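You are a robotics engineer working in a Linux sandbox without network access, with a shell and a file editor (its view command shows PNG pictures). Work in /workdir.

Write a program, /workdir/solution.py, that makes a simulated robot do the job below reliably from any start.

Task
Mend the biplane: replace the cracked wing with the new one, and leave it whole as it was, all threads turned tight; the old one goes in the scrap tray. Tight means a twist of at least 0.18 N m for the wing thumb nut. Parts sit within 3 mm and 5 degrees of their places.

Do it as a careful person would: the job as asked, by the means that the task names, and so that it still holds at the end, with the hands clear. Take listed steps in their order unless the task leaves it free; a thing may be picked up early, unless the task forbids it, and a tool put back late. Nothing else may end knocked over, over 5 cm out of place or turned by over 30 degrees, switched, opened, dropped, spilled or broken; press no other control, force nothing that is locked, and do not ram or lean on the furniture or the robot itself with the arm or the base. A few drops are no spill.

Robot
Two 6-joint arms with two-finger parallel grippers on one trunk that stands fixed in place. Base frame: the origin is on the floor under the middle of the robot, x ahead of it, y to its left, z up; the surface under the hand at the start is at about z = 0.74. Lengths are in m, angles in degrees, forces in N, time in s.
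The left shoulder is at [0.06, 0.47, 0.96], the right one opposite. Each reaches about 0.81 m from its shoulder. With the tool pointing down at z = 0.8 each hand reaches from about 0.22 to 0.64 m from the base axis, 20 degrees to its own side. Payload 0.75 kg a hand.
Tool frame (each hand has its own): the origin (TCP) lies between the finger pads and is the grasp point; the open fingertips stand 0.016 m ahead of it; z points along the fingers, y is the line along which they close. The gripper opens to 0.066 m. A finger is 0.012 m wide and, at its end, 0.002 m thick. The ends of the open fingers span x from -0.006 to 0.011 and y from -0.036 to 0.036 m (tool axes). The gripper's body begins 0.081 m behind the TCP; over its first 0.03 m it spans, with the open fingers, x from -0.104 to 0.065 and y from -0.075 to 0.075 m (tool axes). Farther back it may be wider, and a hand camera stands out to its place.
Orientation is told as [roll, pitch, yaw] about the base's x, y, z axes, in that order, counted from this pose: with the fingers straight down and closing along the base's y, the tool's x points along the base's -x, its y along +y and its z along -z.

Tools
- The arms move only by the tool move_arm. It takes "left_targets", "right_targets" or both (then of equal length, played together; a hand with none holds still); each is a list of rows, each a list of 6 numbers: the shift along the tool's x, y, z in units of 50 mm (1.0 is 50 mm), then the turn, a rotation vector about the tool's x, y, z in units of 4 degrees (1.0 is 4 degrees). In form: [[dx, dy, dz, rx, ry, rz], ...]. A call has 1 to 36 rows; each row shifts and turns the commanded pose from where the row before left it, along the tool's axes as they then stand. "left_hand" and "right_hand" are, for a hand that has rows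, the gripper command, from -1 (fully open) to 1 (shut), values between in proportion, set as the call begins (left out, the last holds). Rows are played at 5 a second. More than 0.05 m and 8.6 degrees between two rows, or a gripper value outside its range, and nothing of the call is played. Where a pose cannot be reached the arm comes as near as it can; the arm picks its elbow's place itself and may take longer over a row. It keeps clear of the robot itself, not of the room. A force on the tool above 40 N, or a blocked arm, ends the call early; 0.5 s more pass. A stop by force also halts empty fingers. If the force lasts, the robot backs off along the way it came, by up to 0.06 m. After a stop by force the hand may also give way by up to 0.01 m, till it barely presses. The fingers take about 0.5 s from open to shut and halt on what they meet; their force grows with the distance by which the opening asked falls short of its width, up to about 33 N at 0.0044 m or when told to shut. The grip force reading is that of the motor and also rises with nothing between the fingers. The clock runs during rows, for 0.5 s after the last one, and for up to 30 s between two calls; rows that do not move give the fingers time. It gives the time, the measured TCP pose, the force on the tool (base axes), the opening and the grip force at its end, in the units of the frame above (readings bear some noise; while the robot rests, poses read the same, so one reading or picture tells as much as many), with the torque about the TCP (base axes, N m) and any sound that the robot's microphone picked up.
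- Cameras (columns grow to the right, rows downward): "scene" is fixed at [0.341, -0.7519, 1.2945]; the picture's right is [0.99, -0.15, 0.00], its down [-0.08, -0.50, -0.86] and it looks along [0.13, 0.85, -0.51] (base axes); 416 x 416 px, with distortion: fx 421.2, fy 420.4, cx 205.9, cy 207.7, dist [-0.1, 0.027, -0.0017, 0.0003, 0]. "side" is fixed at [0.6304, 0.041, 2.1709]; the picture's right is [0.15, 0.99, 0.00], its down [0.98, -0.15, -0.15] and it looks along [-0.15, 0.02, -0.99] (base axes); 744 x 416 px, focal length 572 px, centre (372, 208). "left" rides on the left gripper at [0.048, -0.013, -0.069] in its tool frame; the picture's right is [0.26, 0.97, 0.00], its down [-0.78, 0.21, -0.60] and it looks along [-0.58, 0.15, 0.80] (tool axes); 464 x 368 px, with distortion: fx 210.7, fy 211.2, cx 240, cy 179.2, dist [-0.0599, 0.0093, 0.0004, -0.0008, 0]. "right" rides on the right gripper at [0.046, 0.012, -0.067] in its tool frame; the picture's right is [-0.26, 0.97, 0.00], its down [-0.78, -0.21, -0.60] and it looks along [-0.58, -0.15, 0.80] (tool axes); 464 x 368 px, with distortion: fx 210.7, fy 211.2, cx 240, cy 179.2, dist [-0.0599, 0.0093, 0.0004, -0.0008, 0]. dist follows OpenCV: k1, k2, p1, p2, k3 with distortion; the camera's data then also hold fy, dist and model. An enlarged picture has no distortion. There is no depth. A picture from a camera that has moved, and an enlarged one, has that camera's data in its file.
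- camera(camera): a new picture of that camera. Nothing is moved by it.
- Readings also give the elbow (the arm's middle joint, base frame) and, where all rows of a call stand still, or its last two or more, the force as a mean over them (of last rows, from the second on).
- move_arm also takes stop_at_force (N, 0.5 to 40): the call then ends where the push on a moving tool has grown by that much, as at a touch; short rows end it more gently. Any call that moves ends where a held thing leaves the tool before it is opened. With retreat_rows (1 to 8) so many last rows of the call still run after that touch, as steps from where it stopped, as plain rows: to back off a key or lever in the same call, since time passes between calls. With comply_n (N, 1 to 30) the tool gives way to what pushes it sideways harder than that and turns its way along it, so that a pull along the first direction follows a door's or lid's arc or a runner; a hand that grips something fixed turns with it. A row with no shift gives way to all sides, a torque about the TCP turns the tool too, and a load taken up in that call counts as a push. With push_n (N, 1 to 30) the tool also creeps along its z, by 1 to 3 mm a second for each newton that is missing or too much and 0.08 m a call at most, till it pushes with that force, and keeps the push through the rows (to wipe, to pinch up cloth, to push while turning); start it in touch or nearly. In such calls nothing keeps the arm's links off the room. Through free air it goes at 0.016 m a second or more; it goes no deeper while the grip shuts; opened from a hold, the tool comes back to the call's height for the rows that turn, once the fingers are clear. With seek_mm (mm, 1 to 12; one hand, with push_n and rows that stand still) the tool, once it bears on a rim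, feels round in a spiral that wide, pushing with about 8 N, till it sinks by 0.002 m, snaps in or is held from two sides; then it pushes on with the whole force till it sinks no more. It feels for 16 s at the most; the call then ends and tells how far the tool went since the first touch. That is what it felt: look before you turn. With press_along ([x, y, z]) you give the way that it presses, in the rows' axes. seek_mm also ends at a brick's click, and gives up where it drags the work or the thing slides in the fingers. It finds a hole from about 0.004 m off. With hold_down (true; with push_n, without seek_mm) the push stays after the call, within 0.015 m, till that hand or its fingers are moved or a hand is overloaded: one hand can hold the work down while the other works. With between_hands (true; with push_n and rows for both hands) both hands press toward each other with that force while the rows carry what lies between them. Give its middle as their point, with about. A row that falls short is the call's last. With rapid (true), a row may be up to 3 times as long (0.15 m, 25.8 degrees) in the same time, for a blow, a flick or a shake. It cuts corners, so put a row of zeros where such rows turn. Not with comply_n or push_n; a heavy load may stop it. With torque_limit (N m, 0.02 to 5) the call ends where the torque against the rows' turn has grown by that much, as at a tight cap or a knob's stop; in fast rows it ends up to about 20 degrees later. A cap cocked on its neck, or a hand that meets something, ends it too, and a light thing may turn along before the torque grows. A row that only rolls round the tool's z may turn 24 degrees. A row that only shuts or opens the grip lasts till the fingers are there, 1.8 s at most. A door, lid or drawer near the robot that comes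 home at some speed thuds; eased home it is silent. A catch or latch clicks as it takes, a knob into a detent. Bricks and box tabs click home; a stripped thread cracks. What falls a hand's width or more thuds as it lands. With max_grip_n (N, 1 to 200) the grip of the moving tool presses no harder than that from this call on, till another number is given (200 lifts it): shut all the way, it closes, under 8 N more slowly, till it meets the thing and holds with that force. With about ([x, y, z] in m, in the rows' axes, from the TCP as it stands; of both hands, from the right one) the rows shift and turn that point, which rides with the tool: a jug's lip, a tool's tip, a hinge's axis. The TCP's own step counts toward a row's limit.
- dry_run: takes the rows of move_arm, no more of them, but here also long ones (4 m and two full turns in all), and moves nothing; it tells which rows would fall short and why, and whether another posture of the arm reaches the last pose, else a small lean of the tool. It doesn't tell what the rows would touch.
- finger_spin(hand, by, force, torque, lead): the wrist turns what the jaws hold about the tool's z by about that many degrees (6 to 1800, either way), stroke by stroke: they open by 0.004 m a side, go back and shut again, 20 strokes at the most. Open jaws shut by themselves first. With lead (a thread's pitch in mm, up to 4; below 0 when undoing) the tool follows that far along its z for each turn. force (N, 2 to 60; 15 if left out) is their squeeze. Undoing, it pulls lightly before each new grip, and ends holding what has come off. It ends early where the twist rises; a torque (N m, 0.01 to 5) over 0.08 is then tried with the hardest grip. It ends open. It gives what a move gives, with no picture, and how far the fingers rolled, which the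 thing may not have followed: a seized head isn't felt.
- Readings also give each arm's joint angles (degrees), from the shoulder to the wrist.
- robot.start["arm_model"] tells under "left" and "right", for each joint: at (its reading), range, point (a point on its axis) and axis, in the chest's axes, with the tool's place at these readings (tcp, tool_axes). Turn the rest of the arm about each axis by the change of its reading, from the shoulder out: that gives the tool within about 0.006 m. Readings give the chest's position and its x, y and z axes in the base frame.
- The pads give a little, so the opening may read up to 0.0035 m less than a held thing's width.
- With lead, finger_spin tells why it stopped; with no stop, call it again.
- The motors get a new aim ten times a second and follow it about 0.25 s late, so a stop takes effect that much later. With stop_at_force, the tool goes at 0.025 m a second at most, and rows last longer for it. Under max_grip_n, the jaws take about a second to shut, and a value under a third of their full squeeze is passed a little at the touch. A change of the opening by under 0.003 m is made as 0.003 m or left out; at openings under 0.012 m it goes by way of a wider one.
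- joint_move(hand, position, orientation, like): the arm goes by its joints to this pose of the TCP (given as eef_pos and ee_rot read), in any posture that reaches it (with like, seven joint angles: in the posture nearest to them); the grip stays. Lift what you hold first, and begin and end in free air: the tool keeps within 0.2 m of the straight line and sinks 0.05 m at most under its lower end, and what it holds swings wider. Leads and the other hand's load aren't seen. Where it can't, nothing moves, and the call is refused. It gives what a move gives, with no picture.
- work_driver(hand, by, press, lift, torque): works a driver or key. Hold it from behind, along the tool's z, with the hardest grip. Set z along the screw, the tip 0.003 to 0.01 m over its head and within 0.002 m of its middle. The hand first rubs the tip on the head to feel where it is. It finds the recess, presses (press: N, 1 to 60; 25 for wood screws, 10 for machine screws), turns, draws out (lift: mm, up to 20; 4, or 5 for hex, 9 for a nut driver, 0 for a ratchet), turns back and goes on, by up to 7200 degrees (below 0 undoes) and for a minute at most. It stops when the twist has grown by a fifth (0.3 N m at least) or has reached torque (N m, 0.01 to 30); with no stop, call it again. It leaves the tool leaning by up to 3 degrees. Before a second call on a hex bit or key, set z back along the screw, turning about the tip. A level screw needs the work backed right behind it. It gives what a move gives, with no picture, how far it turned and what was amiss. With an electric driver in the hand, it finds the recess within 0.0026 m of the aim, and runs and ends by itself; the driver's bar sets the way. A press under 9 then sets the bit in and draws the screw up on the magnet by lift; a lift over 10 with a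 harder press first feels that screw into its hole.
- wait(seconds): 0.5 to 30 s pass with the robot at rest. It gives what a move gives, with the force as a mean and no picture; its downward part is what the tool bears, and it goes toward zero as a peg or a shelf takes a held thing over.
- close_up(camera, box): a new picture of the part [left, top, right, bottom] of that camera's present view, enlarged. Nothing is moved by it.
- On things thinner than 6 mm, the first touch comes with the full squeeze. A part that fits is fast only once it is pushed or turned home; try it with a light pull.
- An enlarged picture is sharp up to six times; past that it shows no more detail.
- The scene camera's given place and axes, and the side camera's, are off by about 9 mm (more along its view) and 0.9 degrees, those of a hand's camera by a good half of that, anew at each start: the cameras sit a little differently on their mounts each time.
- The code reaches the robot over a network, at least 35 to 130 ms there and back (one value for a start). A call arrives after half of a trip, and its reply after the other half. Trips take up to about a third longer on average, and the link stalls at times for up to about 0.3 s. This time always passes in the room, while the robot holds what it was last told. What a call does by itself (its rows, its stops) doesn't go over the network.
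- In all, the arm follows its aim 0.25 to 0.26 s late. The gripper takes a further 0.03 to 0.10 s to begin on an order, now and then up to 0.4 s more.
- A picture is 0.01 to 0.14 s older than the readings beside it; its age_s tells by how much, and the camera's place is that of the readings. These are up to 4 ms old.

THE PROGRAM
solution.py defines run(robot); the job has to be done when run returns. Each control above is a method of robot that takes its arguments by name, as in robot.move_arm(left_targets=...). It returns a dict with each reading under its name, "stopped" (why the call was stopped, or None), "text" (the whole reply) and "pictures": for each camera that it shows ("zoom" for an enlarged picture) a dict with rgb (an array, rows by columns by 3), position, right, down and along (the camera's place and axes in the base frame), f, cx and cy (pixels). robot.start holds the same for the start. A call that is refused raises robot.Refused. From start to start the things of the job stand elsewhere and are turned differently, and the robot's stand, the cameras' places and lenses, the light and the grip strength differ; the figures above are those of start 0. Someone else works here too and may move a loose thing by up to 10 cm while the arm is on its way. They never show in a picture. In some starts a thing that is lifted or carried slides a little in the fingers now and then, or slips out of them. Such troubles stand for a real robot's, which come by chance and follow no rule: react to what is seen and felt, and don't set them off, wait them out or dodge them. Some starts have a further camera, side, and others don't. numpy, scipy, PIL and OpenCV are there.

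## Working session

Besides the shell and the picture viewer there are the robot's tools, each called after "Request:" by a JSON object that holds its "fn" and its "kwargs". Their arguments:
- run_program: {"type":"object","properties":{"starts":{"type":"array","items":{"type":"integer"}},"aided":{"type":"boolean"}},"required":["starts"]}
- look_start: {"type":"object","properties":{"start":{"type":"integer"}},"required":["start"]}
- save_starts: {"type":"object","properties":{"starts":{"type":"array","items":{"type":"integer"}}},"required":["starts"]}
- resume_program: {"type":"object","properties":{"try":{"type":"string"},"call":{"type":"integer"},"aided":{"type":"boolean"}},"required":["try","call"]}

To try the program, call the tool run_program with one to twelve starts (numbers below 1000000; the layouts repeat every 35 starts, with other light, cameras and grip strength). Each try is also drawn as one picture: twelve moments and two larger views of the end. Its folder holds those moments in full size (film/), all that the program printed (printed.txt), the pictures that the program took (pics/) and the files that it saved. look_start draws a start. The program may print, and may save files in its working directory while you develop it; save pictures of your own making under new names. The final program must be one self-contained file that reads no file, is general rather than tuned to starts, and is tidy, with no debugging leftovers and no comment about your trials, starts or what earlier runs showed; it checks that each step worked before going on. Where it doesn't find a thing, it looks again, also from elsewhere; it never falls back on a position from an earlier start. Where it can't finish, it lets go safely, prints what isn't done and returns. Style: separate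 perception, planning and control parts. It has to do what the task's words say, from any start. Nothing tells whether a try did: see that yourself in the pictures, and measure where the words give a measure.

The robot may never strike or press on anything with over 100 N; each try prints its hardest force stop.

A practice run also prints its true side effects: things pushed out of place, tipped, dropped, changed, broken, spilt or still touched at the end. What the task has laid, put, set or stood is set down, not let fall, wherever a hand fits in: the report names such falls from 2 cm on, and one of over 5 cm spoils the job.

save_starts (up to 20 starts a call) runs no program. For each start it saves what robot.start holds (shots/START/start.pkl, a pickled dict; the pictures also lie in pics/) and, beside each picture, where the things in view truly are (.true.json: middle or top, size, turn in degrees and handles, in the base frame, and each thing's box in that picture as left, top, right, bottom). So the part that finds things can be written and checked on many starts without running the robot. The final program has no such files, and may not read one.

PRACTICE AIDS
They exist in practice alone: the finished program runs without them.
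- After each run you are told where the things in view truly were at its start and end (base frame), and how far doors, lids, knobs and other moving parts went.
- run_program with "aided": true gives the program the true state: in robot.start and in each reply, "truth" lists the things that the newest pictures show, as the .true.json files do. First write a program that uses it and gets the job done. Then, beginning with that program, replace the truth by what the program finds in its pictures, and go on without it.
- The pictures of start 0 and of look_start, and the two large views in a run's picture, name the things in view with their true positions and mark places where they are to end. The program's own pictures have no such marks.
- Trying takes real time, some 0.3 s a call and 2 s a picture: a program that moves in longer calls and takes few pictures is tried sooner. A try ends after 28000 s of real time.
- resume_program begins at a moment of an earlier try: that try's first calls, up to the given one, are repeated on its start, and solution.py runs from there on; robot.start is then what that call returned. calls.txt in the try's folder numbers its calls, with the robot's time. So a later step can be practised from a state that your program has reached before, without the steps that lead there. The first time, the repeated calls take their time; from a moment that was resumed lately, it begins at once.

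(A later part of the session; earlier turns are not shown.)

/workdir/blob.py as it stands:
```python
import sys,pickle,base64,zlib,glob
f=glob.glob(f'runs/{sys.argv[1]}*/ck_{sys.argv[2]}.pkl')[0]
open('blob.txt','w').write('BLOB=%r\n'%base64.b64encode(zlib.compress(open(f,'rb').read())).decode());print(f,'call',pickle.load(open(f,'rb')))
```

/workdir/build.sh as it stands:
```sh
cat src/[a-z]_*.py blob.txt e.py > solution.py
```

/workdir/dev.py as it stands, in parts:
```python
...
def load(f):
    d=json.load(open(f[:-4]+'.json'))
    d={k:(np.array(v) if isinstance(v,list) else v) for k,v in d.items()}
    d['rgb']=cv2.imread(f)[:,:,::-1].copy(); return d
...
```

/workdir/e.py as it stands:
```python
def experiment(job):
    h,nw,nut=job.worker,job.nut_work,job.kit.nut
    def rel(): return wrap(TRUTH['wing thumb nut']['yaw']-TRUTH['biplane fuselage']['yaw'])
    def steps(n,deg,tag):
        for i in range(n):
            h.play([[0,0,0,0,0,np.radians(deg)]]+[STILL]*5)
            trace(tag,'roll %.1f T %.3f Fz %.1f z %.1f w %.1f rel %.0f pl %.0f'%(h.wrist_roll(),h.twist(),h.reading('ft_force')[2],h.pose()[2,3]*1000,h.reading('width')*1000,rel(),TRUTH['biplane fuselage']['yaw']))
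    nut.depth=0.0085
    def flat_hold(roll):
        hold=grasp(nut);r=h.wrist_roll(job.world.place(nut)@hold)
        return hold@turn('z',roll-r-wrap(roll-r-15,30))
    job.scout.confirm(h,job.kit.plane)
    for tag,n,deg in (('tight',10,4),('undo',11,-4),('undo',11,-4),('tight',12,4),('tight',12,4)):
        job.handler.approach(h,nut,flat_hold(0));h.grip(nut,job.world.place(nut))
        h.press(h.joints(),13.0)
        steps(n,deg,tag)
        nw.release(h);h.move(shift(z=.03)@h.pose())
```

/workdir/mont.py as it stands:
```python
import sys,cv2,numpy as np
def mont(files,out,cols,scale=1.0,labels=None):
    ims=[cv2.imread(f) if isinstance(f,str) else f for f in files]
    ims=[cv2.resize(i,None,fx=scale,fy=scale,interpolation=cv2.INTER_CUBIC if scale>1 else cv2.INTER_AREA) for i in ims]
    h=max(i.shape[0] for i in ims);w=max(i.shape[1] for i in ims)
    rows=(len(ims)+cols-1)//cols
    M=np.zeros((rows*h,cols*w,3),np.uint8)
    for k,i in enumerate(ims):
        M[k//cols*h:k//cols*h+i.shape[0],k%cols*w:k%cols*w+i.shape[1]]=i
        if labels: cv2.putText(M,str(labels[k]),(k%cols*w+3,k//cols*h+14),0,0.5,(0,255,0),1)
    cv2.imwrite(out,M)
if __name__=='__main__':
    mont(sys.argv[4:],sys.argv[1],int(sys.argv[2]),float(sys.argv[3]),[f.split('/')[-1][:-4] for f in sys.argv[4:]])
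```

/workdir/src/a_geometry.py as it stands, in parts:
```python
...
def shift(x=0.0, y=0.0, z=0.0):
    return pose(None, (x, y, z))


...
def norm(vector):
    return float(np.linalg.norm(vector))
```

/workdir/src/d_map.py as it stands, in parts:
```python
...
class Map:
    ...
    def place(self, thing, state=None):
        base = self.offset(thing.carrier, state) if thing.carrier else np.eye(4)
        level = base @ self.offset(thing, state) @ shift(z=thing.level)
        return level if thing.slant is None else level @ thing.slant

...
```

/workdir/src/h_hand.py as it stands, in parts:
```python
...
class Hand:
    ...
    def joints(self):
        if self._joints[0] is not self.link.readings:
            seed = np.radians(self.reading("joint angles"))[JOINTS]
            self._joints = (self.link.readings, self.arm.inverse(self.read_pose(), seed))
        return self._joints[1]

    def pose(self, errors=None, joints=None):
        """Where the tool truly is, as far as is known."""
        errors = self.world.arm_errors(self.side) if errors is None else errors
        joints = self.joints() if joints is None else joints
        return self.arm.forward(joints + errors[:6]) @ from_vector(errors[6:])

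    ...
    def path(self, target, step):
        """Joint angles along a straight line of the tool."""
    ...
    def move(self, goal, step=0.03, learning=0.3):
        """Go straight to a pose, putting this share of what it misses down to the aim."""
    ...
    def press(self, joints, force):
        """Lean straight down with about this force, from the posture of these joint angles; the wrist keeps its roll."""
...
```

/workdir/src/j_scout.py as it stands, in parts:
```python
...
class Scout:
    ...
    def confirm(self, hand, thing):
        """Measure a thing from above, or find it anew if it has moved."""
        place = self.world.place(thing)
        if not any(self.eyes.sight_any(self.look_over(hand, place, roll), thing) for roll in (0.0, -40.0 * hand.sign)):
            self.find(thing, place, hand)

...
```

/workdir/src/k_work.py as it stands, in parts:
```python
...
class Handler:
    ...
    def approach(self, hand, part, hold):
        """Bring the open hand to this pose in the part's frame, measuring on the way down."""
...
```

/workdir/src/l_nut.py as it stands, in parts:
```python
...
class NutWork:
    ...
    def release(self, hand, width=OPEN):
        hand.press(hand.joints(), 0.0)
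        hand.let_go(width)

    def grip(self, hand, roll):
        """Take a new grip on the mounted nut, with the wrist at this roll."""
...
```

```bash
cd /workdir; grep -E "still|undo|tight|PRESS|servo|Trace|Error" runs/029_start75/out.txt | cut -c1-120
```

```text
542 servo 3 2 [ 0.52 -0.73 -0.22] [ 0.12  0.06 -0.07]
544 PRESS 13.0 [6.0, -6.8, 17.1]
546 tight roll 13.2 T 0.110 Fz 10.4 z 866.3 w 26.8 rel 166 pl 178
547 tight roll 17.2 T 0.179 Fz 8.2 z 866.0 w 26.8 rel 166 pl 178
548 tight roll 20.7 T 0.235 Fz 11.1 z 865.7 w 26.8 rel 166 pl 178
549 tight roll 25.1 T 0.184 Fz 11.2 z 865.2 w 26.5 rel 166 pl 178
550 tight roll 28.9 T 0.170 Fz 10.8 z 864.8 w 26.8 rel 165 pl 178
551 tight roll 33.0 T 0.185 Fz 11.8 z 864.0 w 26.5 rel 165 pl 178
552 tight roll 36.6 T 0.257 Fz 9.8 z 863.8 w 26.5 rel 165 pl 178
553 tight roll 40.4 T 0.226 Fz 7.5 z 863.6 w 26.5 rel 165 pl 178
554 tight roll 44.8 T 0.183 Fz 9.3 z 863.7 w 26.8 rel 165 pl 178
555 tight roll 48.6 T 0.169 Fz 6.7 z 863.4 w 26.8 rel 165 pl 178
568 servo 4 0 [ 0.19  0.88 -0.52] [-0.14 -0.17 -0.04]
571 undo roll 8.5 T -0.163 Fz 12.3 z 866.2 w 26.8 rel 165 pl 177
572 undo roll 4.6 T -0.189 Fz 14.9 z 865.1 w 26.8 rel 165 pl 177
573 undo roll 0.7 T -0.200 Fz 15.2 z 864.7 w 26.8 rel 165 pl 177
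574 undo roll -3.0 T -0.211 Fz 11.4 z 864.1 w 26.5 rel 165 pl 177
575 undo roll -7.1 T -0.159 Fz 13.2 z 863.3 w 26.5 rel 165 pl 177
576 undo roll -11.0 T -0.219 Fz 12.1 z 862.9 w 26.5 rel 166 pl 177
577 undo roll -14.5 T -0.306 Fz 11.0 z 862.7 w 26.5 rel 166 pl 177
578 undo roll -18.6 T -0.241 Fz 8.4 z 862.3 w 26.5 rel 166 pl 177
579 undo roll -22.9 T -0.195 Fz 10.3 z 861.6 w 26.8 rel 167 pl 177
580 undo roll -26.6 T -0.236 Fz 9.8 z 861.4 w 26.8 rel 167 pl 177
581 undo roll -31.7 T -0.086 Fz 11.9 z 861.3 w 26.8 rel 172 pl 177
592 servo 2 0 [ 0.41 -0.22  0.92] [0.1  0.11 0.21]
594 PRESS 13.0 [6.7, -8.4, 16.8]
596 undo roll 9.4 T -0.258 Fz 9.2 z 865.0 w 26.8 rel 172 pl 177
597 undo roll 5.0 T -0.217 Fz 11.7 z 864.6 w 26.8 rel 173 pl 177
598 undo roll 0.7 T -0.178 Fz 12.4 z 864.2 w 26.8 rel 173 pl 177
599 undo roll -3.0 T -0.185 Fz 10.4 z 863.8 w 26.8 rel 173 pl 177
600 undo roll -6.8 T -0.211 Fz 9.7 z 863.4 w 26.8 rel 174 pl 177
601 undo roll -10.8 T -0.227 Fz 11.0 z 863.2 w 26.5 rel 174 pl 177
602 undo roll -15.4 T -0.167 Fz 11.1 z 862.9 w 26.8 rel 174 pl 177
603 undo roll -18.9 T -0.199 Fz 11.0 z 862.6 w 26.5 rel 175 pl 177
604 undo roll -22.7 T -0.274 Fz 9.4 z 862.4 w 26.5 rel 175 pl 177
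605 undo roll -26.3 T -0.331 Fz 8.3 z 862.1 w 26.8 rel 176 pl 177
606 undo roll -30.9 T -0.239 Fz 8.7 z 861.7 w 26.5 rel 176 pl 177
617 servo 2 0 [0.87 0.62 0.81] [ 0.02 -0.08  0.15]
619 PRESS 13.0 [7.4, -8.7, 16.6]
621 tight roll 12.6 T 0.262 Fz 10.6 z 865.4 w 26.8 rel 176 pl 178
622 tight roll 16.7 T 0.203 Fz 8.3 z 865.1 w 26.5 rel 176 pl 178
623 tight roll 21.1 T 0.210 Fz 7.7 z 864.7 w 26.5 rel 176 pl 178
624 tight roll 24.9 T 0.209 Fz 12.9 z 864.3 w 26.5 rel 175 pl 178
625 tight roll 28.5 T 0.305 Fz 10.4 z 864.0 w 26.8 rel 175 pl 178
626 tight roll 33.1 T 0.173 Fz 6.0 z 863.4 w 26.5 rel 175 pl 178
627 tight roll 36.9 T 0.174 Fz 8.4 z 863.2 w 26.8 rel 175 pl 178
628 tight roll 40.6 T 0.241 Fz 5.3 z 862.9 w 26.8 rel 174 pl 178
629 tight roll 44.4 T 0.288 Fz 9.0 z 862.6 w 26.8 rel 174 pl 178
630 tight roll 49.3 T 0.152 Fz 7.4 z 862.6 w 26.5 rel 174 pl 178
631 tight roll 52.9 T 0.234 Fz 7.9 z 862.7 w 26.5 rel 173 pl 178
632 tight roll 57.5 T 0.142 Fz 4.9 z 862.6 w 26.0 rel 173 pl 178
646 servo 5 2 [-0.6   0.52 -0.21] [0.19 0.11 0.01]
649 tight roll 13.3 T 0.140 Fz 12.5 z 865.9 w 26.8 rel 173 pl 178
650 tight roll 17.3 T 0.178 Fz 11.7 z 864.8 w 26.5 rel 173 pl 178
651 tight roll 21.4 T 0.142 Fz 13.2 z 864.1 w 26.5 rel 173 pl 178
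652 tight roll 25.4 T 0.130 Fz 14.6 z 863.3 w 26.5 rel 173 pl 178
653 tight roll 28.8 T 0.256 Fz 14.4 z 862.9 w 26.5 rel 173 pl 178
654 tight roll 32.8 T 0.248 Fz 12.2 z 862.3 w 26.5 rel 172 pl 178
655 tight roll 37.4 T 0.170 Fz 12.0 z 861.9 w 26.8 rel 172 pl 178
656 tight roll 42.0 T 0.016 Fz 11.3 z 861.6 w 26.8 rel 170 pl 178
657 tight roll 45.9 T 0.064 Fz 12.2 z 861.6 w 26.8 rel 166 pl 178
658 tight roll 50.0 T 0.058 Fz 10.4 z 861.5 w 26.8 rel 162 pl 178
659 tight roll 53.7 T 0.143 Fz 11.5 z 861.5 w 26.8 rel 158 pl 178
660 tight roll 57.6 T 0.080 Fz 11.6 z 861.5 w 26.8 rel 154 pl 178
```

```bash
cd /workdir && grep -c TEXT runs/029_start75/out.txt; grep -h TEXT runs/02*/out.txt | cut -c1-160 | sort -k3 | uniq -f1 -c | head; python3 - <<'E'
import pickle
st,L=pickle.load(open('/workdir/runs/029_start75/log.pkl','rb'))
for n,name,k,r,rd in L:
    if n in (546,581,655,660): print(n,[(t['name'][:9],t['centre'],t['tilt'],t['foot_top_z']) for t in r['truth'] if 'centre' in t and 'scrap' not in t['name']])
print(st['truth'])
E
python3 - <<'E'
s=open('/workdir/e.py').read()
i=s.index("    job.scout.confirm")
s=s[:i]+'''    job.scout.confirm(h,job.kit.plane)
    for tag,n,deg,depth,f in (('tight-deep',30,4,.0135,12),('tight-high',6,4,.0085,12),('undo-deep',14,-4,.0135,12),('tight-deep',16,4,.0135,7)):
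        nut.depth=depth
        job.handler.approach(h,nut,flat_hold(0));h.grip(nut,job.world.place(nut))
        h.press(h.joints(),f)
        steps(n,deg,tag)
        nw.release(h);h.move(shift(z=.03)@h.pose())
'''
open('/workdir/e.py','w').write(s)
E
sh build.sh
```

```text
0
      1 490 TEXT heard: thud | stops so far: 1, the hardest at 40 N
546 [('biplane f', [0.412, 0.006, 0.799], 0, [0.74, 0.857]), ('new wing', [0.412, 0.04, 0.801], 0, [0.798, 0.804]), ('red cabin', [0.412, 0.039, 0.822], 0, [0.804, 0.84]), ('upper win', [0.412, 0.04, 0.822], 0, [0.798, 0.846]), ('wing thum', [0.413, 0.04, 0.852], 0, [0.846, 0.859]), ('cracked w', [0.533, -0.302, 0.747], 180, [0.744, 0.75]), ('wing rest', [0.638, 0.278, 0.747], 0, [0.74, 0.754]), ('leaflet', [0.801, -0.079, 0.873], 0, [0.74, 1.005])]
581 [('biplane f', [0.411, 0.006, 0.799], 0, [0.74, 0.857]), ('new wing', [0.412, 0.04, 0.801], 0, [0.798, 0.804]), ('red cabin', [0.412, 0.04, 0.822], 0, [0.804, 0.84]), ('upper win', [0.412, 0.04, 0.822], 0, [0.798, 0.846]), ('wing thum', [0.413, 0.04, 0.852], 0, [0.846, 0.859]), ('cracked w', [0.533, -0.302, 0.747], 180, [0.744, 0.75]), ('wing rest', [0.638, 0.278, 0.747], 0, [0.74, 0.754]), ('leaflet', [0.801, -0.079, 0.873], 0, [0.74, 1.005])]
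655 [('biplane f', [0.411, 0.006, 0.799], 0, [0.74, 0.857]), ('new wing', [0.412, 0.04, 0.801], 0, [0.798, 0.804]), ('red cabin', [0.412, 0.039, 0.822], 0, [0.804, 0.84]), ('upper win', [0.412, 0.04, 0.822], 0, [0.798, 0.846]), ('wing thum', [0.412, 0.04, 0.852], 0, [0.846, 0.859]), ('cracked w', [0.533, -0.302, 0.747], 180, [0.744, 0.75]), ('wing rest', [0.638, 0.278, 0.747], 0, [0.74, 0.754]), ('leaflet', [0.801, -0.079, 0.873], 0, [0.74, 1.005])]
660 [('biplane f', [0.411, 0.006, 0.799], 0, [0.74, 0.857]), ('new wing', [0.412, 0.04, 0.801], 0, [0.798, 0.804]), ('red cabin', [0.412, 0.039, 0.822], 0, [0.804, 0.84]), ('upper win', [0.412, 0.04, 0.822], 0, [0.798, 0.846]), ('wing thum', [0.412, 0.04, 0.852], 0, [0.846, 0.859]), ('cracked w', [0.533, -0.302, 0.747], 180, [0.744, 0.75]), ('wing rest', [0.638, 0.278, 0.747], 0, [0.74, 0.754]), ('leaflet', [0.801, -0.079, 0.873], 0, [0.74, 1.005])]
[{'name': 'biplane fuselage', 'centre': [0.412, 0.006, 0.799], 'size': [0.11, 0.196, 0.117], 'yaw': 178.0, 'tilt': 0, 'foot_top_z': [0.74, 0.857]}, {'name': 'new wing', 'centre': [0.412, 0.04, 0.801], 'size': [0.2, 0.046, 0.006], 'yaw': -2.0, 'tilt': 0, 'foot_top_z': [0.798, 0.804]}, {'name': 'red cabin block', 'centre': [0.412, 0.039, 0.822], 'size': [0.024, 0.045, 0.036], 'yaw': 179.0, 'tilt': 0, 'foot_top_z': [0.804, 0.84]}, {'name': 'upper wing', 'centre': [0.412, 0.04, 0.822], 'size': [0.224, 0.046, 0.048], 'yaw': 178.0, 'tilt': 0, 'foot_top_z': [0.798, 0.846]}, {'name': 'wing thumb nut', 'centre': [0.413, 0.04, 0.852], 'size': [0.028, 0.028, 0.013], 'yaw': -16.0, 'tilt': 0, 'foot_top_z': [0.846, 0.859]}, {'name': 'cracked wing', 'centre': [0.533, -0.302, 0.747], 'size': [0.2, 0.046, 0.006], 'yaw': 89.0, 'tilt': 180, 'foot_top_z': [0.744, 0.75]}, {'name': 'scrap tray', 'top':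 [0.546, -0.3, 0.744], 'size': [0.26, 0.11], 'yaw': -90.0}, {'name': 'wing rest', 'centre': [0.638, 0.278, 0.747], 'size': [0.11, 0.034, 0.014], 'yaw': -62.0, 'tilt': 0, 'foot_top_z': [0.74, 0.754]}, {'name': 'scrap tray', 'centre': [0.546, -0.3, 0.751], 'size': [0.27, 0.12, 0.022], 'yaw': -90.0, 'tilt': 0, 'foot_top_z': [0.74, 0.762]}, {'name': 'leaflet', 'centre': [0.801, -0.079, 0.873], 'size': [0.42, 0.193, 0.265], 'yaw': -102.0, 'tilt': 0, 'foot_top_z': [0.74, 1.005]}]
```

Request:
{"fn": "resume_program", "kwargs": {"try": "027_start75", "call": 531, "aided": true}}

```text
start 75: the program ran to its end; ended at 966 s after 121 calls; force stops 0; side effects: none; picture: runs/030_start75/film.png
truly, at the start (base frame, m): biplane fuselage middle [0.404, -0.004, 0.799], turned 175.0 degrees; new wing middle [0.638, 0.277, 0.757], turned -61.0 degrees; red cabin block middle [0.407, 0.03, 0.822], turned 175.0 degrees; upper wing middle [0.407, 0.03, 0.822], turned 175.0 degrees; wing thumb nut middle [0.407, 0.03, 0.852], turned 175.0 degrees; cracked wing middle [0.407, 0.03, 0.801], turned 175.0 degrees; scrap tray top [0.55, -0.3, 0.744], turned -90.0 degrees; scrap tray middle [0.55, -0.3, 0.751], turned -90.0 degrees; wing rest middle [0.638, 0.277, 0.747], turned -61.0 degrees
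truly, at the end (base frame, m): biplane fuselage middle [0.4, 0.006, 0.799], turned 168.0 degrees; new wing middle [0.407, 0.039, 0.801], turned -14.0 degrees; red cabin block middle [0.407, 0.038, 0.822], turned 167.0 degrees; upper wing middle [0.407, 0.039, 0.822], turned 166.0 degrees; wing thumb nut middle [0.407, 0.039, 0.852], turned -121.0 degrees; cracked wing middle [0.533, -0.302, 0.747], turned 89.0 degrees; scrap tray top [0.546, -0.3, 0.744], turned -90.0 degrees; wing rest middle [0.638, 0.278, 0.747], turned -62.0 degrees; scrap tray middle [0.546, -0.3, 0.751], turned -90.0 degrees; leaflet middle [0.801, -0.079, 0.873], turned -102.0 degrees
```

```bash
cd /workdir; grep -E "TEXT|undo|tight|PRESS|servo|Trace|Error" runs/030_start75/out.txt | cut -c1-120
```

```text
541 servo 2 0 [ 0.87 -0.08 -0.69] [ 0.63  0.48 -0.04]
544 tight-deep roll 12.9 T 0.164 Fz 12.9 z 862.5 w 26.8 rel 166 pl 178
545 tight-deep roll 16.6 T 0.150 Fz 10.8 z 862.1 w 26.8 rel 166 pl 178
546 tight-deep roll 20.2 T 0.270 Fz 8.4 z 861.6 w 26.8 rel 166 pl 178
547 tight-deep roll 25.1 T 0.135 Fz 6.0 z 861.4 w 26.8 rel 163 pl 178
548 tight-deep roll 29.1 T 0.112 Fz 6.6 z 861.3 w 26.8 rel 159 pl 178
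549 tight-deep roll 33.3 T 0.123 Fz 8.4 z 861.3 w 26.8 rel 155 pl 178
550 tight-deep roll 37.0 T 0.074 Fz 7.8 z 861.3 w 26.8 rel 151 pl 178
551 tight-deep roll 41.0 T 0.162 Fz 13.2 z 861.5 w 26.8 rel 147 pl 178
552 tight-deep roll 44.9 T 0.169 Fz 7.3 z 861.5 w 26.8 rel 144 pl 178
553 tight-deep roll 48.9 T 0.174 Fz 13.2 z 861.4 w 26.8 rel 140 pl 178
554 tight-deep roll 52.8 T 0.169 Fz 10.0 z 861.5 w 26.8 rel 136 pl 178
555 tight-deep roll 57.1 T 0.137 Fz 7.5 z 861.4 w 26.8 rel 132 pl 178
556 tight-deep roll 60.6 T 0.145 Fz 8.6 z 861.4 w 26.8 rel 128 pl 178
557 tight-deep roll 64.8 T 0.189 Fz 12.7 z 861.4 w 26.8 rel 124 pl 178
558 tight-deep roll 68.9 T 0.119 Fz 9.3 z 861.3 w 26.8 rel 122 pl 176
559 tight-deep roll 72.9 T 0.197 Fz 8.7 z 861.4 w 26.8 rel 120 pl 174
560 tight-deep roll 76.8 T 0.163 Fz 8.5 z 861.4 w 26.8 rel 116 pl 174
561 tight-deep roll 80.7 T 0.201 Fz 8.5 z 861.3 w 26.8 rel 113 pl 173
562 tight-deep roll 84.6 T 0.145 Fz 8.4 z 861.3 w 26.8 rel 109 pl 173
563 tight-deep roll 88.6 T 0.167 Fz 7.8 z 861.3 w 26.8 rel 106 pl 172
564 tight-deep roll 92.6 T 0.164 Fz 8.0 z 861.3 w 26.8 rel 102 pl 172
565 tight-deep roll 96.5 T 0.082 Fz 7.4 z 861.3 w 26.8 rel 98 pl 172
566 tight-deep roll 100.5 T 0.175 Fz 7.9 z 861.3 w 26.8 rel 94 pl 172
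567 tight-deep roll 104.6 T 0.185 Fz 8.9 z 861.2 w 26.8 rel 90 pl 172
568 tight-deep roll 108.7 T 0.182 Fz 8.3 z 861.2 w 26.5 rel 86 pl 172
569 tight-deep roll 112.6 T 0.203 Fz 11.0 z 861.1 w 26.5 rel 85 pl 172
570 tight-deep roll 116.7 T 0.170 Fz 8.0 z 861.2 w 26.5 rel 84 pl 172
571 tight-deep roll 120.6 T 0.173 Fz 9.1 z 861.1 w 26.5 rel 83 pl 172
572 tight-deep roll 124.5 T 0.223 Fz 10.0 z 861.1 w 26.5 rel 81 pl 172
573 tight-deep roll 128.6 T 0.209 Fz 8.5 z 861.1 w 26.5 rel 78 pl 171
585 servo 3 0 [0.87 0.18 0.48] [0.14 0.07 0.04]
587 PRESS 12 [4.5, -7.1, 15.5]
588 PRESS 12 [-6.6, 7.8, 7.0]
589 tight-high roll 19.5 T 0.137 Fz 9.7 z 865.7 w 26.8 rel 78 pl 171
590 tight-high roll 23.0 T 0.162 Fz 9.7 z 865.4 w 26.8 rel 78 pl 171
591 tight-high roll 26.7 T 0.281 Fz 11.5 z 865.1 w 26.8 rel 78 pl 171
592 tight-high roll 31.3 T 0.182 Fz 12.3 z 864.7 w 26.5 rel 78 pl 171
593 tight-high roll 35.2 T 0.149 Fz 8.9 z 864.4 w 26.5 rel 78 pl 171
594 tight-high roll 38.5 T 0.276 Fz 9.0 z 864.2 w 26.5 rel 78 pl 171
606 servo 3 0 [-0.77  0.08 -0.65] [0.4  0.22 0.06]
609 undo-deep roll -14.5 T -0.307 Fz 12.6 z 861.6 w 26.5 rel 78 pl 170
610 undo-deep roll -19.0 T -0.154 Fz 15.9 z 860.9 w 26.8 rel 80 pl 170
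611 undo-deep roll -23.2 T -0.184 Fz 14.2 z 860.9 w 26.8 rel 84 pl 170
612 undo-deep roll -26.9 T -0.165 Fz 12.1 z 860.9 w 26.8 rel 88 pl 170
613 undo-deep roll -31.2 T -0.174 Fz 15.1 z 861.0 w 26.8 rel 92 pl 170
614 undo-deep roll -35.0 T -0.207 Fz 14.7 z 861.0 w 26.8 rel 96 pl 170
615 undo-deep roll -38.9 T -0.174 Fz 15.4 z 861.0 w 26.8 rel 100 pl 170
616 undo-deep roll -43.0 T -0.174 Fz 14.6 z 861.0 w 26.8 rel 104 pl 170
617 undo-deep roll -47.0 T -0.150 Fz 15.6 z 861.0 w 26.8 rel 108 pl 170
618 undo-deep roll -51.2 T -0.184 Fz 15.3 z 861.0 w 26.8 rel 112 pl 170
619 undo-deep roll -55.2 T -0.170 Fz 14.2 z 861.0 w 26.8 rel 116 pl 170
620 undo-deep roll -59.2 T -0.193 Fz 15.0 z 861.0 w 26.8 rel 120 pl 170
621 undo-deep roll -63.0 T -0.181 Fz 15.6 z 861.0 w 26.8 rel 124 pl 170
622 undo-deep roll -67.2 T -0.167 Fz 15.3 z 861.0 w 26.8 rel 128 pl 170
631 servo 0 0 [-0.01  0.75 -0.12] [ 0.02 -0.06  0.02]
634 tight-deep roll -9.4 T 0.113 Fz 6.0 z 861.3 w 26.5 rel 126 pl 170
635 tight-deep roll -5.4 T 0.139 Fz 6.1 z 861.3 w 26.5 rel 122 pl 170
636 tight-deep roll -1.2 T 0.159 Fz 2.9 z 861.3 w 26.5 rel 118 pl 170
637 tight-deep roll 2.4 T 0.121 Fz 9.4 z 861.3 w 26.5 rel 115 pl 170
638 tight-deep roll 6.6 T 0.198 Fz 8.6 z 861.3 w 26.5 rel 110 pl 170
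639 tight-deep roll 10.2 T 0.196 Fz 6.4 z 861.3 w 26.5 rel 107 pl 170
640 tight-deep roll 14.3 T 0.158 Fz 8.3 z 861.3 w 26.5 rel 103 pl 170
641 tight-deep roll 18.2 T 0.168 Fz 8.1 z 861.3 w 26.5 rel 99 pl 170
642 tight-deep roll 22.0 T 0.190 Fz 8.7 z 861.3 w 26.5 rel 96 pl 169
643 tight-deep roll 25.7 T 0.247 Fz 6.2 z 861.3 w 26.5 rel 93 pl 169
644 tight-deep roll 29.7 T 0.242 Fz 8.1 z 861.2 w 26.5 rel 89 pl 169
645 tight-deep roll 33.6 T 0.281 Fz 5.9 z 861.2 w 26.5 rel 85 pl 169
646 tight-deep roll 37.6 T 0.261 Fz 6.5 z 861.3 w 26.5 rel 81 pl 169
647 tight-deep roll 41.8 T 0.236 Fz 5.5 z 861.3 w 26.5 rel 78 pl 168
648 tight-deep roll 46.2 T 0.209 Fz 4.4 z 861.2 w 26.5 rel 75 pl 168
649 tight-deep roll 50.2 T 0.212 Fz 6.2 z 861.2 w 26.5 rel 72 pl 168
```

```bash
cd /workdir && python3 - <<'E'
s=open('/workdir/e.py').read()
i=s.index("    for tag,n,deg,depth,f")
j=s.index("\n",i)
s=s[:i]+"    for tag,n,deg,depth,f in (('undo-high',12,-3,.0085,11),('tight-high',18,3,.0085,11),('tight-deep',16,4,.0135,11),('undo-deep',24,-4,.0135,11)):"+s[j:]
open('/workdir/e.py','w').write(s)
E
python3 blob.py 027_start75 2; sh build.sh
```

```text
runs/027_start75/ck_2.pkl call (32, 2)
```

Request:
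{"fn": "resume_program", "kwargs": {"try": "027_start75", "call": 32, "aided": true}}

```text
start 75: the program ran to its end; ended at 280 s after 125 calls; force stops 0; side effects: none; picture: runs/031_start75/film.png
truly, at the start (base frame, m): biplane fuselage middle [0.404, -0.004, 0.799], turned 175.0 degrees; new wing middle [0.638, 0.277, 0.757], turned -61.0 degrees; red cabin block middle [0.407, 0.03, 0.822], turned 175.0 degrees; upper wing middle [0.407, 0.03, 0.822], turned 175.0 degrees; wing thumb nut middle [0.407, 0.03, 0.852], turned 175.0 degrees; cracked wing middle [0.407, 0.03, 0.801], turned 175.0 degrees; scrap tray top [0.55, -0.3, 0.744], turned -90.0 degrees; scrap tray middle [0.55, -0.3, 0.751], turned -90.0 degrees; wing rest middle [0.638, 0.277, 0.747], turned -61.0 degrees
truly, at the end (base frame, m): biplane fuselage middle [0.404, -0.002, 0.799], turned 173.0 degrees; new wing middle [0.638, 0.277, 0.757], turned -61.0 degrees; red cabin block middle [0.408, 0.032, 0.822], turned 174.0 degrees; upper wing middle [0.408, 0.032, 0.822], turned 174.0 degrees; wing thumb nut middle [0.408, 0.032, 0.853], turned -122.0 degrees; cracked wing middle [0.408, 0.032, 0.801], turned 174.0 degrees; scrap tray top [0.55, -0.3, 0.744], turned -90.0 degrees; wing rest middle [0.638, 0.277, 0.747], turned -61.0 degrees; scrap tray middle [0.55, -0.3, 0.751], turned -90.0 degrees; leaflet middle [0.801, -0.079, 0.873], turned -102.0 degrees
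```

```bash
cd /workdir; grep -E "TEXT|undo|tight|PRESS|servo|Trace|Error" runs/031_start75/out.txt | cut -c1-120
```

```text
40 servo 1 1 [-0.17 -0.71 -0.11] [ 0.05  0.21 -0.02]
43 undo-high roll -4.3 T -0.126 Fz 8.6 z 866.5 w 26.8 rel 2 pl 175
44 undo-high roll -7.5 T -0.147 Fz 8.6 z 866.5 w 26.8 rel 6 pl 175
45 undo-high roll -10.4 T -0.077 Fz 9.4 z 866.5 w 26.8 rel 8 pl 175
46 undo-high roll -13.6 T -0.069 Fz 12.9 z 866.5 w 26.8 rel 11 pl 175
47 undo-high roll -16.0 T -0.099 Fz 8.7 z 866.5 w 26.8 rel 14 pl 175
48 undo-high roll -19.4 T -0.038 Fz 9.0 z 866.5 w 26.8 rel 17 pl 175
49 undo-high roll -22.6 T -0.088 Fz 7.2 z 866.5 w 26.8 rel 20 pl 175
50 undo-high roll -25.4 T -0.057 Fz 13.6 z 866.5 w 26.8 rel 23 pl 175
51 undo-high roll -28.3 T -0.067 Fz 8.3 z 866.5 w 26.8 rel 26 pl 175
52 undo-high roll -31.6 T -0.046 Fz 14.7 z 866.5 w 26.8 rel 30 pl 175
53 undo-high roll -34.6 T -0.064 Fz 9.5 z 866.5 w 26.8 rel 32 pl 175
54 undo-high roll -37.4 T -0.066 Fz 14.5 z 866.5 w 26.8 rel 35 pl 175
69 servo FAILED 6 1 [1.08 0.56 4.74] [0.41 0.07 0.34]
72 tight-high roll 0.8 T 0.020 Fz 10.2 z 862.9 w 26.8 rel 33 pl 175
73 tight-high roll 3.7 T 0.043 Fz 14.4 z 862.8 w 26.8 rel 30 pl 175
74 tight-high roll 6.9 T -0.016 Fz 12.9 z 862.9 w 26.8 rel 27 pl 175
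75 tight-high roll 9.5 T 0.057 Fz 9.4 z 862.9 w 26.8 rel 24 pl 175
76 tight-high roll 12.7 T 0.052 Fz 8.9 z 862.8 w 26.8 rel 21 pl 175
77 tight-high roll 15.8 T 0.007 Fz 11.8 z 862.8 w 26.8 rel 18 pl 175
78 tight-high roll 18.9 T 0.000 Fz 13.4 z 862.7 w 26.8 rel 15 pl 175
79 tight-high roll 21.5 T 0.070 Fz 10.4 z 862.8 w 26.8 rel 12 pl 175
80 tight-high roll 24.6 T 0.039 Fz 9.5 z 862.8 w 26.8 rel 9 pl 175
81 tight-high roll 27.7 T 0.100 Fz 10.1 z 862.8 w 26.8 rel 6 pl 175
82 tight-high roll 30.4 T 0.099 Fz 10.2 z 862.8 w 26.8 rel 4 pl 175
83 tight-high roll 33.3 T 0.104 Fz 9.4 z 862.8 w 26.8 rel 1 pl 175
84 tight-high roll 36.3 T 0.067 Fz 13.3 z 862.6 w 26.8 rel -2 pl 175
85 tight-high roll 39.0 T 0.154 Fz 10.4 z 862.6 w 26.8 rel -5 pl 175
86 tight-high roll 42.0 T 0.184 Fz 9.3 z 862.6 w 26.8 rel -8 pl 175
87 tight-high roll 44.6 T 0.209 Fz 9.0 z 862.6 w 26.8 rel -11 pl 175
88 tight-high roll 47.6 T 0.222 Fz 9.2 z 862.6 w 26.8 rel -13 pl 175
89 tight-high roll 50.8 T 0.193 Fz 11.7 z 862.5 w 26.8 rel -16 pl 175
99 servo 1 0 [ 0.41  0.23 -0.64] [ 0.05 -0.06 -0.24]
101 PRESS 11 [6.8, -8.2, 14.7]
102 PRESS 11 [-6.1, 8.7, 6.0]
103 tight-deep roll 1.2 T 0.197 Fz 9.0 z 863.1 w 26.5 rel -17 pl 174
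104 tight-deep roll 5.4 T 0.220 Fz 8.9 z 862.9 w 26.8 rel -18 pl 174
105 tight-deep roll 9.2 T 0.224 Fz 7.2 z 862.8 w 26.8 rel -19 pl 174
106 tight-deep roll 13.1 T 0.260 Fz 13.1 z 862.6 w 26.8 rel -20 pl 174
107 tight-deep roll 16.6 T 0.323 Fz 11.9 z 862.7 w 26.8 rel -23 pl 174
108 tight-deep roll 20.4 T 0.339 Fz 10.6 z 863.0 w 26.8 rel -25 pl 174
109 tight-deep roll 24.6 T 0.354 Fz 11.0 z 862.6 w 26.8 rel -27 pl 174
110 tight-deep roll 29.2 T 0.207 Fz 10.3 z 862.7 w 26.5 rel -27 pl 174
111 tight-deep roll 32.9 T 0.290 Fz 8.9 z 862.5 w 26.5 rel -28 pl 174
112 tight-deep roll 36.8 T 0.287 Fz 11.9 z 862.5 w 26.5 rel -28 pl 173
113 tight-deep roll 41.5 T 0.156 Fz 7.7 z 862.5 w 26.0 rel -28 pl 173
114 tight-deep roll 46.2 T 0.107 Fz 12.4 z 862.2 w 25.5 rel -28 pl 173
115 tight-deep roll 49.8 T 0.115 Fz 7.4 z 862.3 w 25.2 rel -28 pl 173
116 tight-deep roll 53.4 T 0.142 Fz 11.8 z 861.8 w 25.2 rel -29 pl 173
117 tight-deep roll 58.5 T 0.066 Fz 6.9 z 861.3 w 24.4 rel -29 pl 173
118 tight-deep roll 63.0 T -0.058 Fz 9.0 z 861.3 w 23.7 rel -29 pl 173
128 servo 1 0 [0.22 0.05 0.17] [ 0.15 -0.01  0.13]
131 undo-deep roll -2.5 T -0.161 Fz 9.3 z 860.9 w 26.5 rel -28 pl 173
132 undo-deep roll -6.4 T -0.162 Fz 10.4 z 860.9 w 26.5 rel -24 pl 173
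133 undo-deep roll -10.4 T -0.102 Fz 8.6 z 860.9 w 26.5 rel -20 pl 173
134 undo-deep roll -14.5 T -0.143 Fz 11.6 z 860.9 w 26.5 rel -16 pl 173
135 undo-deep roll -18.6 T -0.138 Fz 12.7 z 860.9 w 26.5 rel -12 pl 173
136 undo-deep roll -22.4 T -0.121 Fz 13.1 z 860.9 w 26.5 rel -8 pl 173
137 undo-deep roll -26.4 T -0.123 Fz 12.5 z 860.9 w 26.5 rel -4 pl 173
138 undo-deep roll -30.4 T -0.150 Fz 9.7 z 860.9 w 26.5 rel 0 pl 173
139 undo-deep roll -34.8 T -0.096 Fz 10.2 z 860.9 w 26.5 rel 5 pl 173
140 undo-deep roll -38.8 T -0.090 Fz 9.7 z 861.0 w 26.5 rel 8 pl 173
141 undo-deep roll -42.9 T -0.038 Fz 9.7 z 861.0 w 26.5 rel 13 pl 173
142 undo-deep roll -47.0 T -0.082 Fz 10.2 z 861.0 w 26.5 rel 17 pl 173
143 undo-deep roll -50.8 T -0.094 Fz 14.3 z 861.0 w 26.5 rel 21 pl 173
144 undo-deep roll -55.1 T -0.072 Fz 8.7 z 861.0 w 26.5 rel 25 pl 173
145 undo-deep roll -58.8 T -0.095 Fz 8.2 z 861.0 w 26.5 rel 29 pl 173
146 undo-deep roll -63.2 T -0.041 Fz 15.7 z 861.0 w 26.5 rel 33 pl 173
147 undo-deep roll -67.1 T -0.068 Fz 8.4 z 861.0 w 26.5 rel 37 pl 173
148 undo-deep roll -70.9 T -0.115 Fz 8.6 z 861.0 w 26.5 rel 41 pl 173
149 undo-deep roll -75.0 T -0.038 Fz 13.4 z 861.0 w 26.5 rel 45 pl 173
150 undo-deep roll -78.8 T -0.047 Fz 10.8 z 861.0 w 26.5 rel 49 pl 173
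151 undo-deep roll -82.7 T -0.048 Fz 9.6 z 861.0 w 26.5 rel 52 pl 173
152 undo-deep roll -87.2 T -0.062 Fz 9.7 z 861.0 w 26.5 rel 57 pl 173
153 undo-deep roll -91.0 T -0.085 Fz 9.1 z 861.0 w 26.5 rel 61 pl 173
154 undo-deep roll -94.7 T -0.033 Fz 8.8 z 861.0 w 26.5 rel 64 pl 173
```

```bash
cd /workdir && cat > tmp/t3.py <<'E'
import sys;sys.path.insert(0,'.')
from an import *
X=[];Y=[];X2=[];Y2=[]
for d in sorted(glob.glob('runs/02[67]*'))+sorted(glob.glob('runs/0(29|30|31)*')):
    st,L=pickle.load(open(d+'/log.pkl','rb'))
    for n,name,k,r,rd in L:
        if name=='move_arm' and 'left_targets' in k and not r['stopped']:
            p=np.array(r['left_eef_pos']);o=p[:2]-(.06,.47);R=norm(o);o/=R
            if .855<p[2]<.94 and .38<R<.57 and abs(r['left_ee_rot'][0])<8 and abs(r['left_ee_rot'][1])<8 and r['left_width']>.04 :
                F=r['left_ft_force'];T=r['left_torque']
                if r['left_width']>.0445 and (r['left_width']>.06 or r['left_finger_force']<5): X.append([1,o@F[:2],(o@F[:2])*(R-.48),o[0]*T[1]-o[1]*T[0]]);Y.append(F[2])
X,Y=np.array(X),np.array(Y);print(len(Y),'sd',Y.std(),'radial sd',X[:,1].std())
for c in (2,3,4):
    w=np.linalg.lstsq(X[:,:c],Y,rcond=None)[0];print(w,(Y-X[:,:c]@w).std())
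E
python3 tmp/t3.py; grep -h PRESS runs/027*/out.txt | cut -d' ' -f3- | head -40 | tr '\n' ' '
```

```text
738 sd 1.4336363091398239 radial sd 5.709252070686193
[-1.062  0.143] 1.1775487976014125
[-1.048  0.13   0.283] 1.1759416398113116
[-0.972 -0.01   0.708  4.849] 0.985098713898725
0.0 [-4.1, 3.7, -3.6] 0.0 [-0.7, 0.3, -4.5] 6.0 [4.6, -4.3, 10.1] 6.0 [-1.0, 1.9, 1.9] 6.0 [4.6, -3.5, 10.1] 10.5 [4.7, -2.3, 15.1] 0.0 [-2.2, 0.3, -4.2] 0.0 [4.4, -2.6, 6.2] 0.0 [1.4, -1.4, -3.8] 6.0 [-3.2, 1.3, 1.8] 0.0 [1.0, -0.6, 4.6] 10.5 [4.1, -4.7, 15.6] 6.0 [0.7, -0.5, 1.5] 0.0 [5.2, -2.6, 4.5] 6.0 [-3.3, 1.3, 0.6] 6.0 [0.1, -2.8, 1.9] 6.0 [5.5, -7.2, 9.7] 0.0 [8.8, -12.0, 4.0] 0.0 [-8.1, 10.4, -5.6] 0.0 [3.7, -5.7, 3.6] 0.0 [-1.3, 1.8, -3.5] 0.0 [5.3, -5.5, 5.9] 6.0 [-3.2, 4.4, 0.8] 6.0 [-7.9, 9.2, 1.5] 0.0 [7.8, -9.9, 3.6] 0.0 [-3.2, 4.2, -6.0] 10.5 [8.4, -9.6, 14.1] 10.5 [-2.3, 2.7, 6.5] 0.0 [8.7, -10.6, 5.8] 10.5 [0.4, -0.9, 6.8] 9.0 [7.2, -9.3, 12.9] 6.0 [-7.5, 9.9, 2.0] 6.0 [7.7, -10.1, 11.4] 6.0 [7.3, -9.0, 10.2] 0.0 [-10.1, 11.8, -5.4] 0.0 [4.5, -5.4, 6.7] 10.5 [0.5, -1.3, 6.2] 10.5 [6.3, -8.1, 14.7] 0.0 [-8.4, 9.8, -5.7] 0.0 [8.9, -11.1, 5.0] 
```

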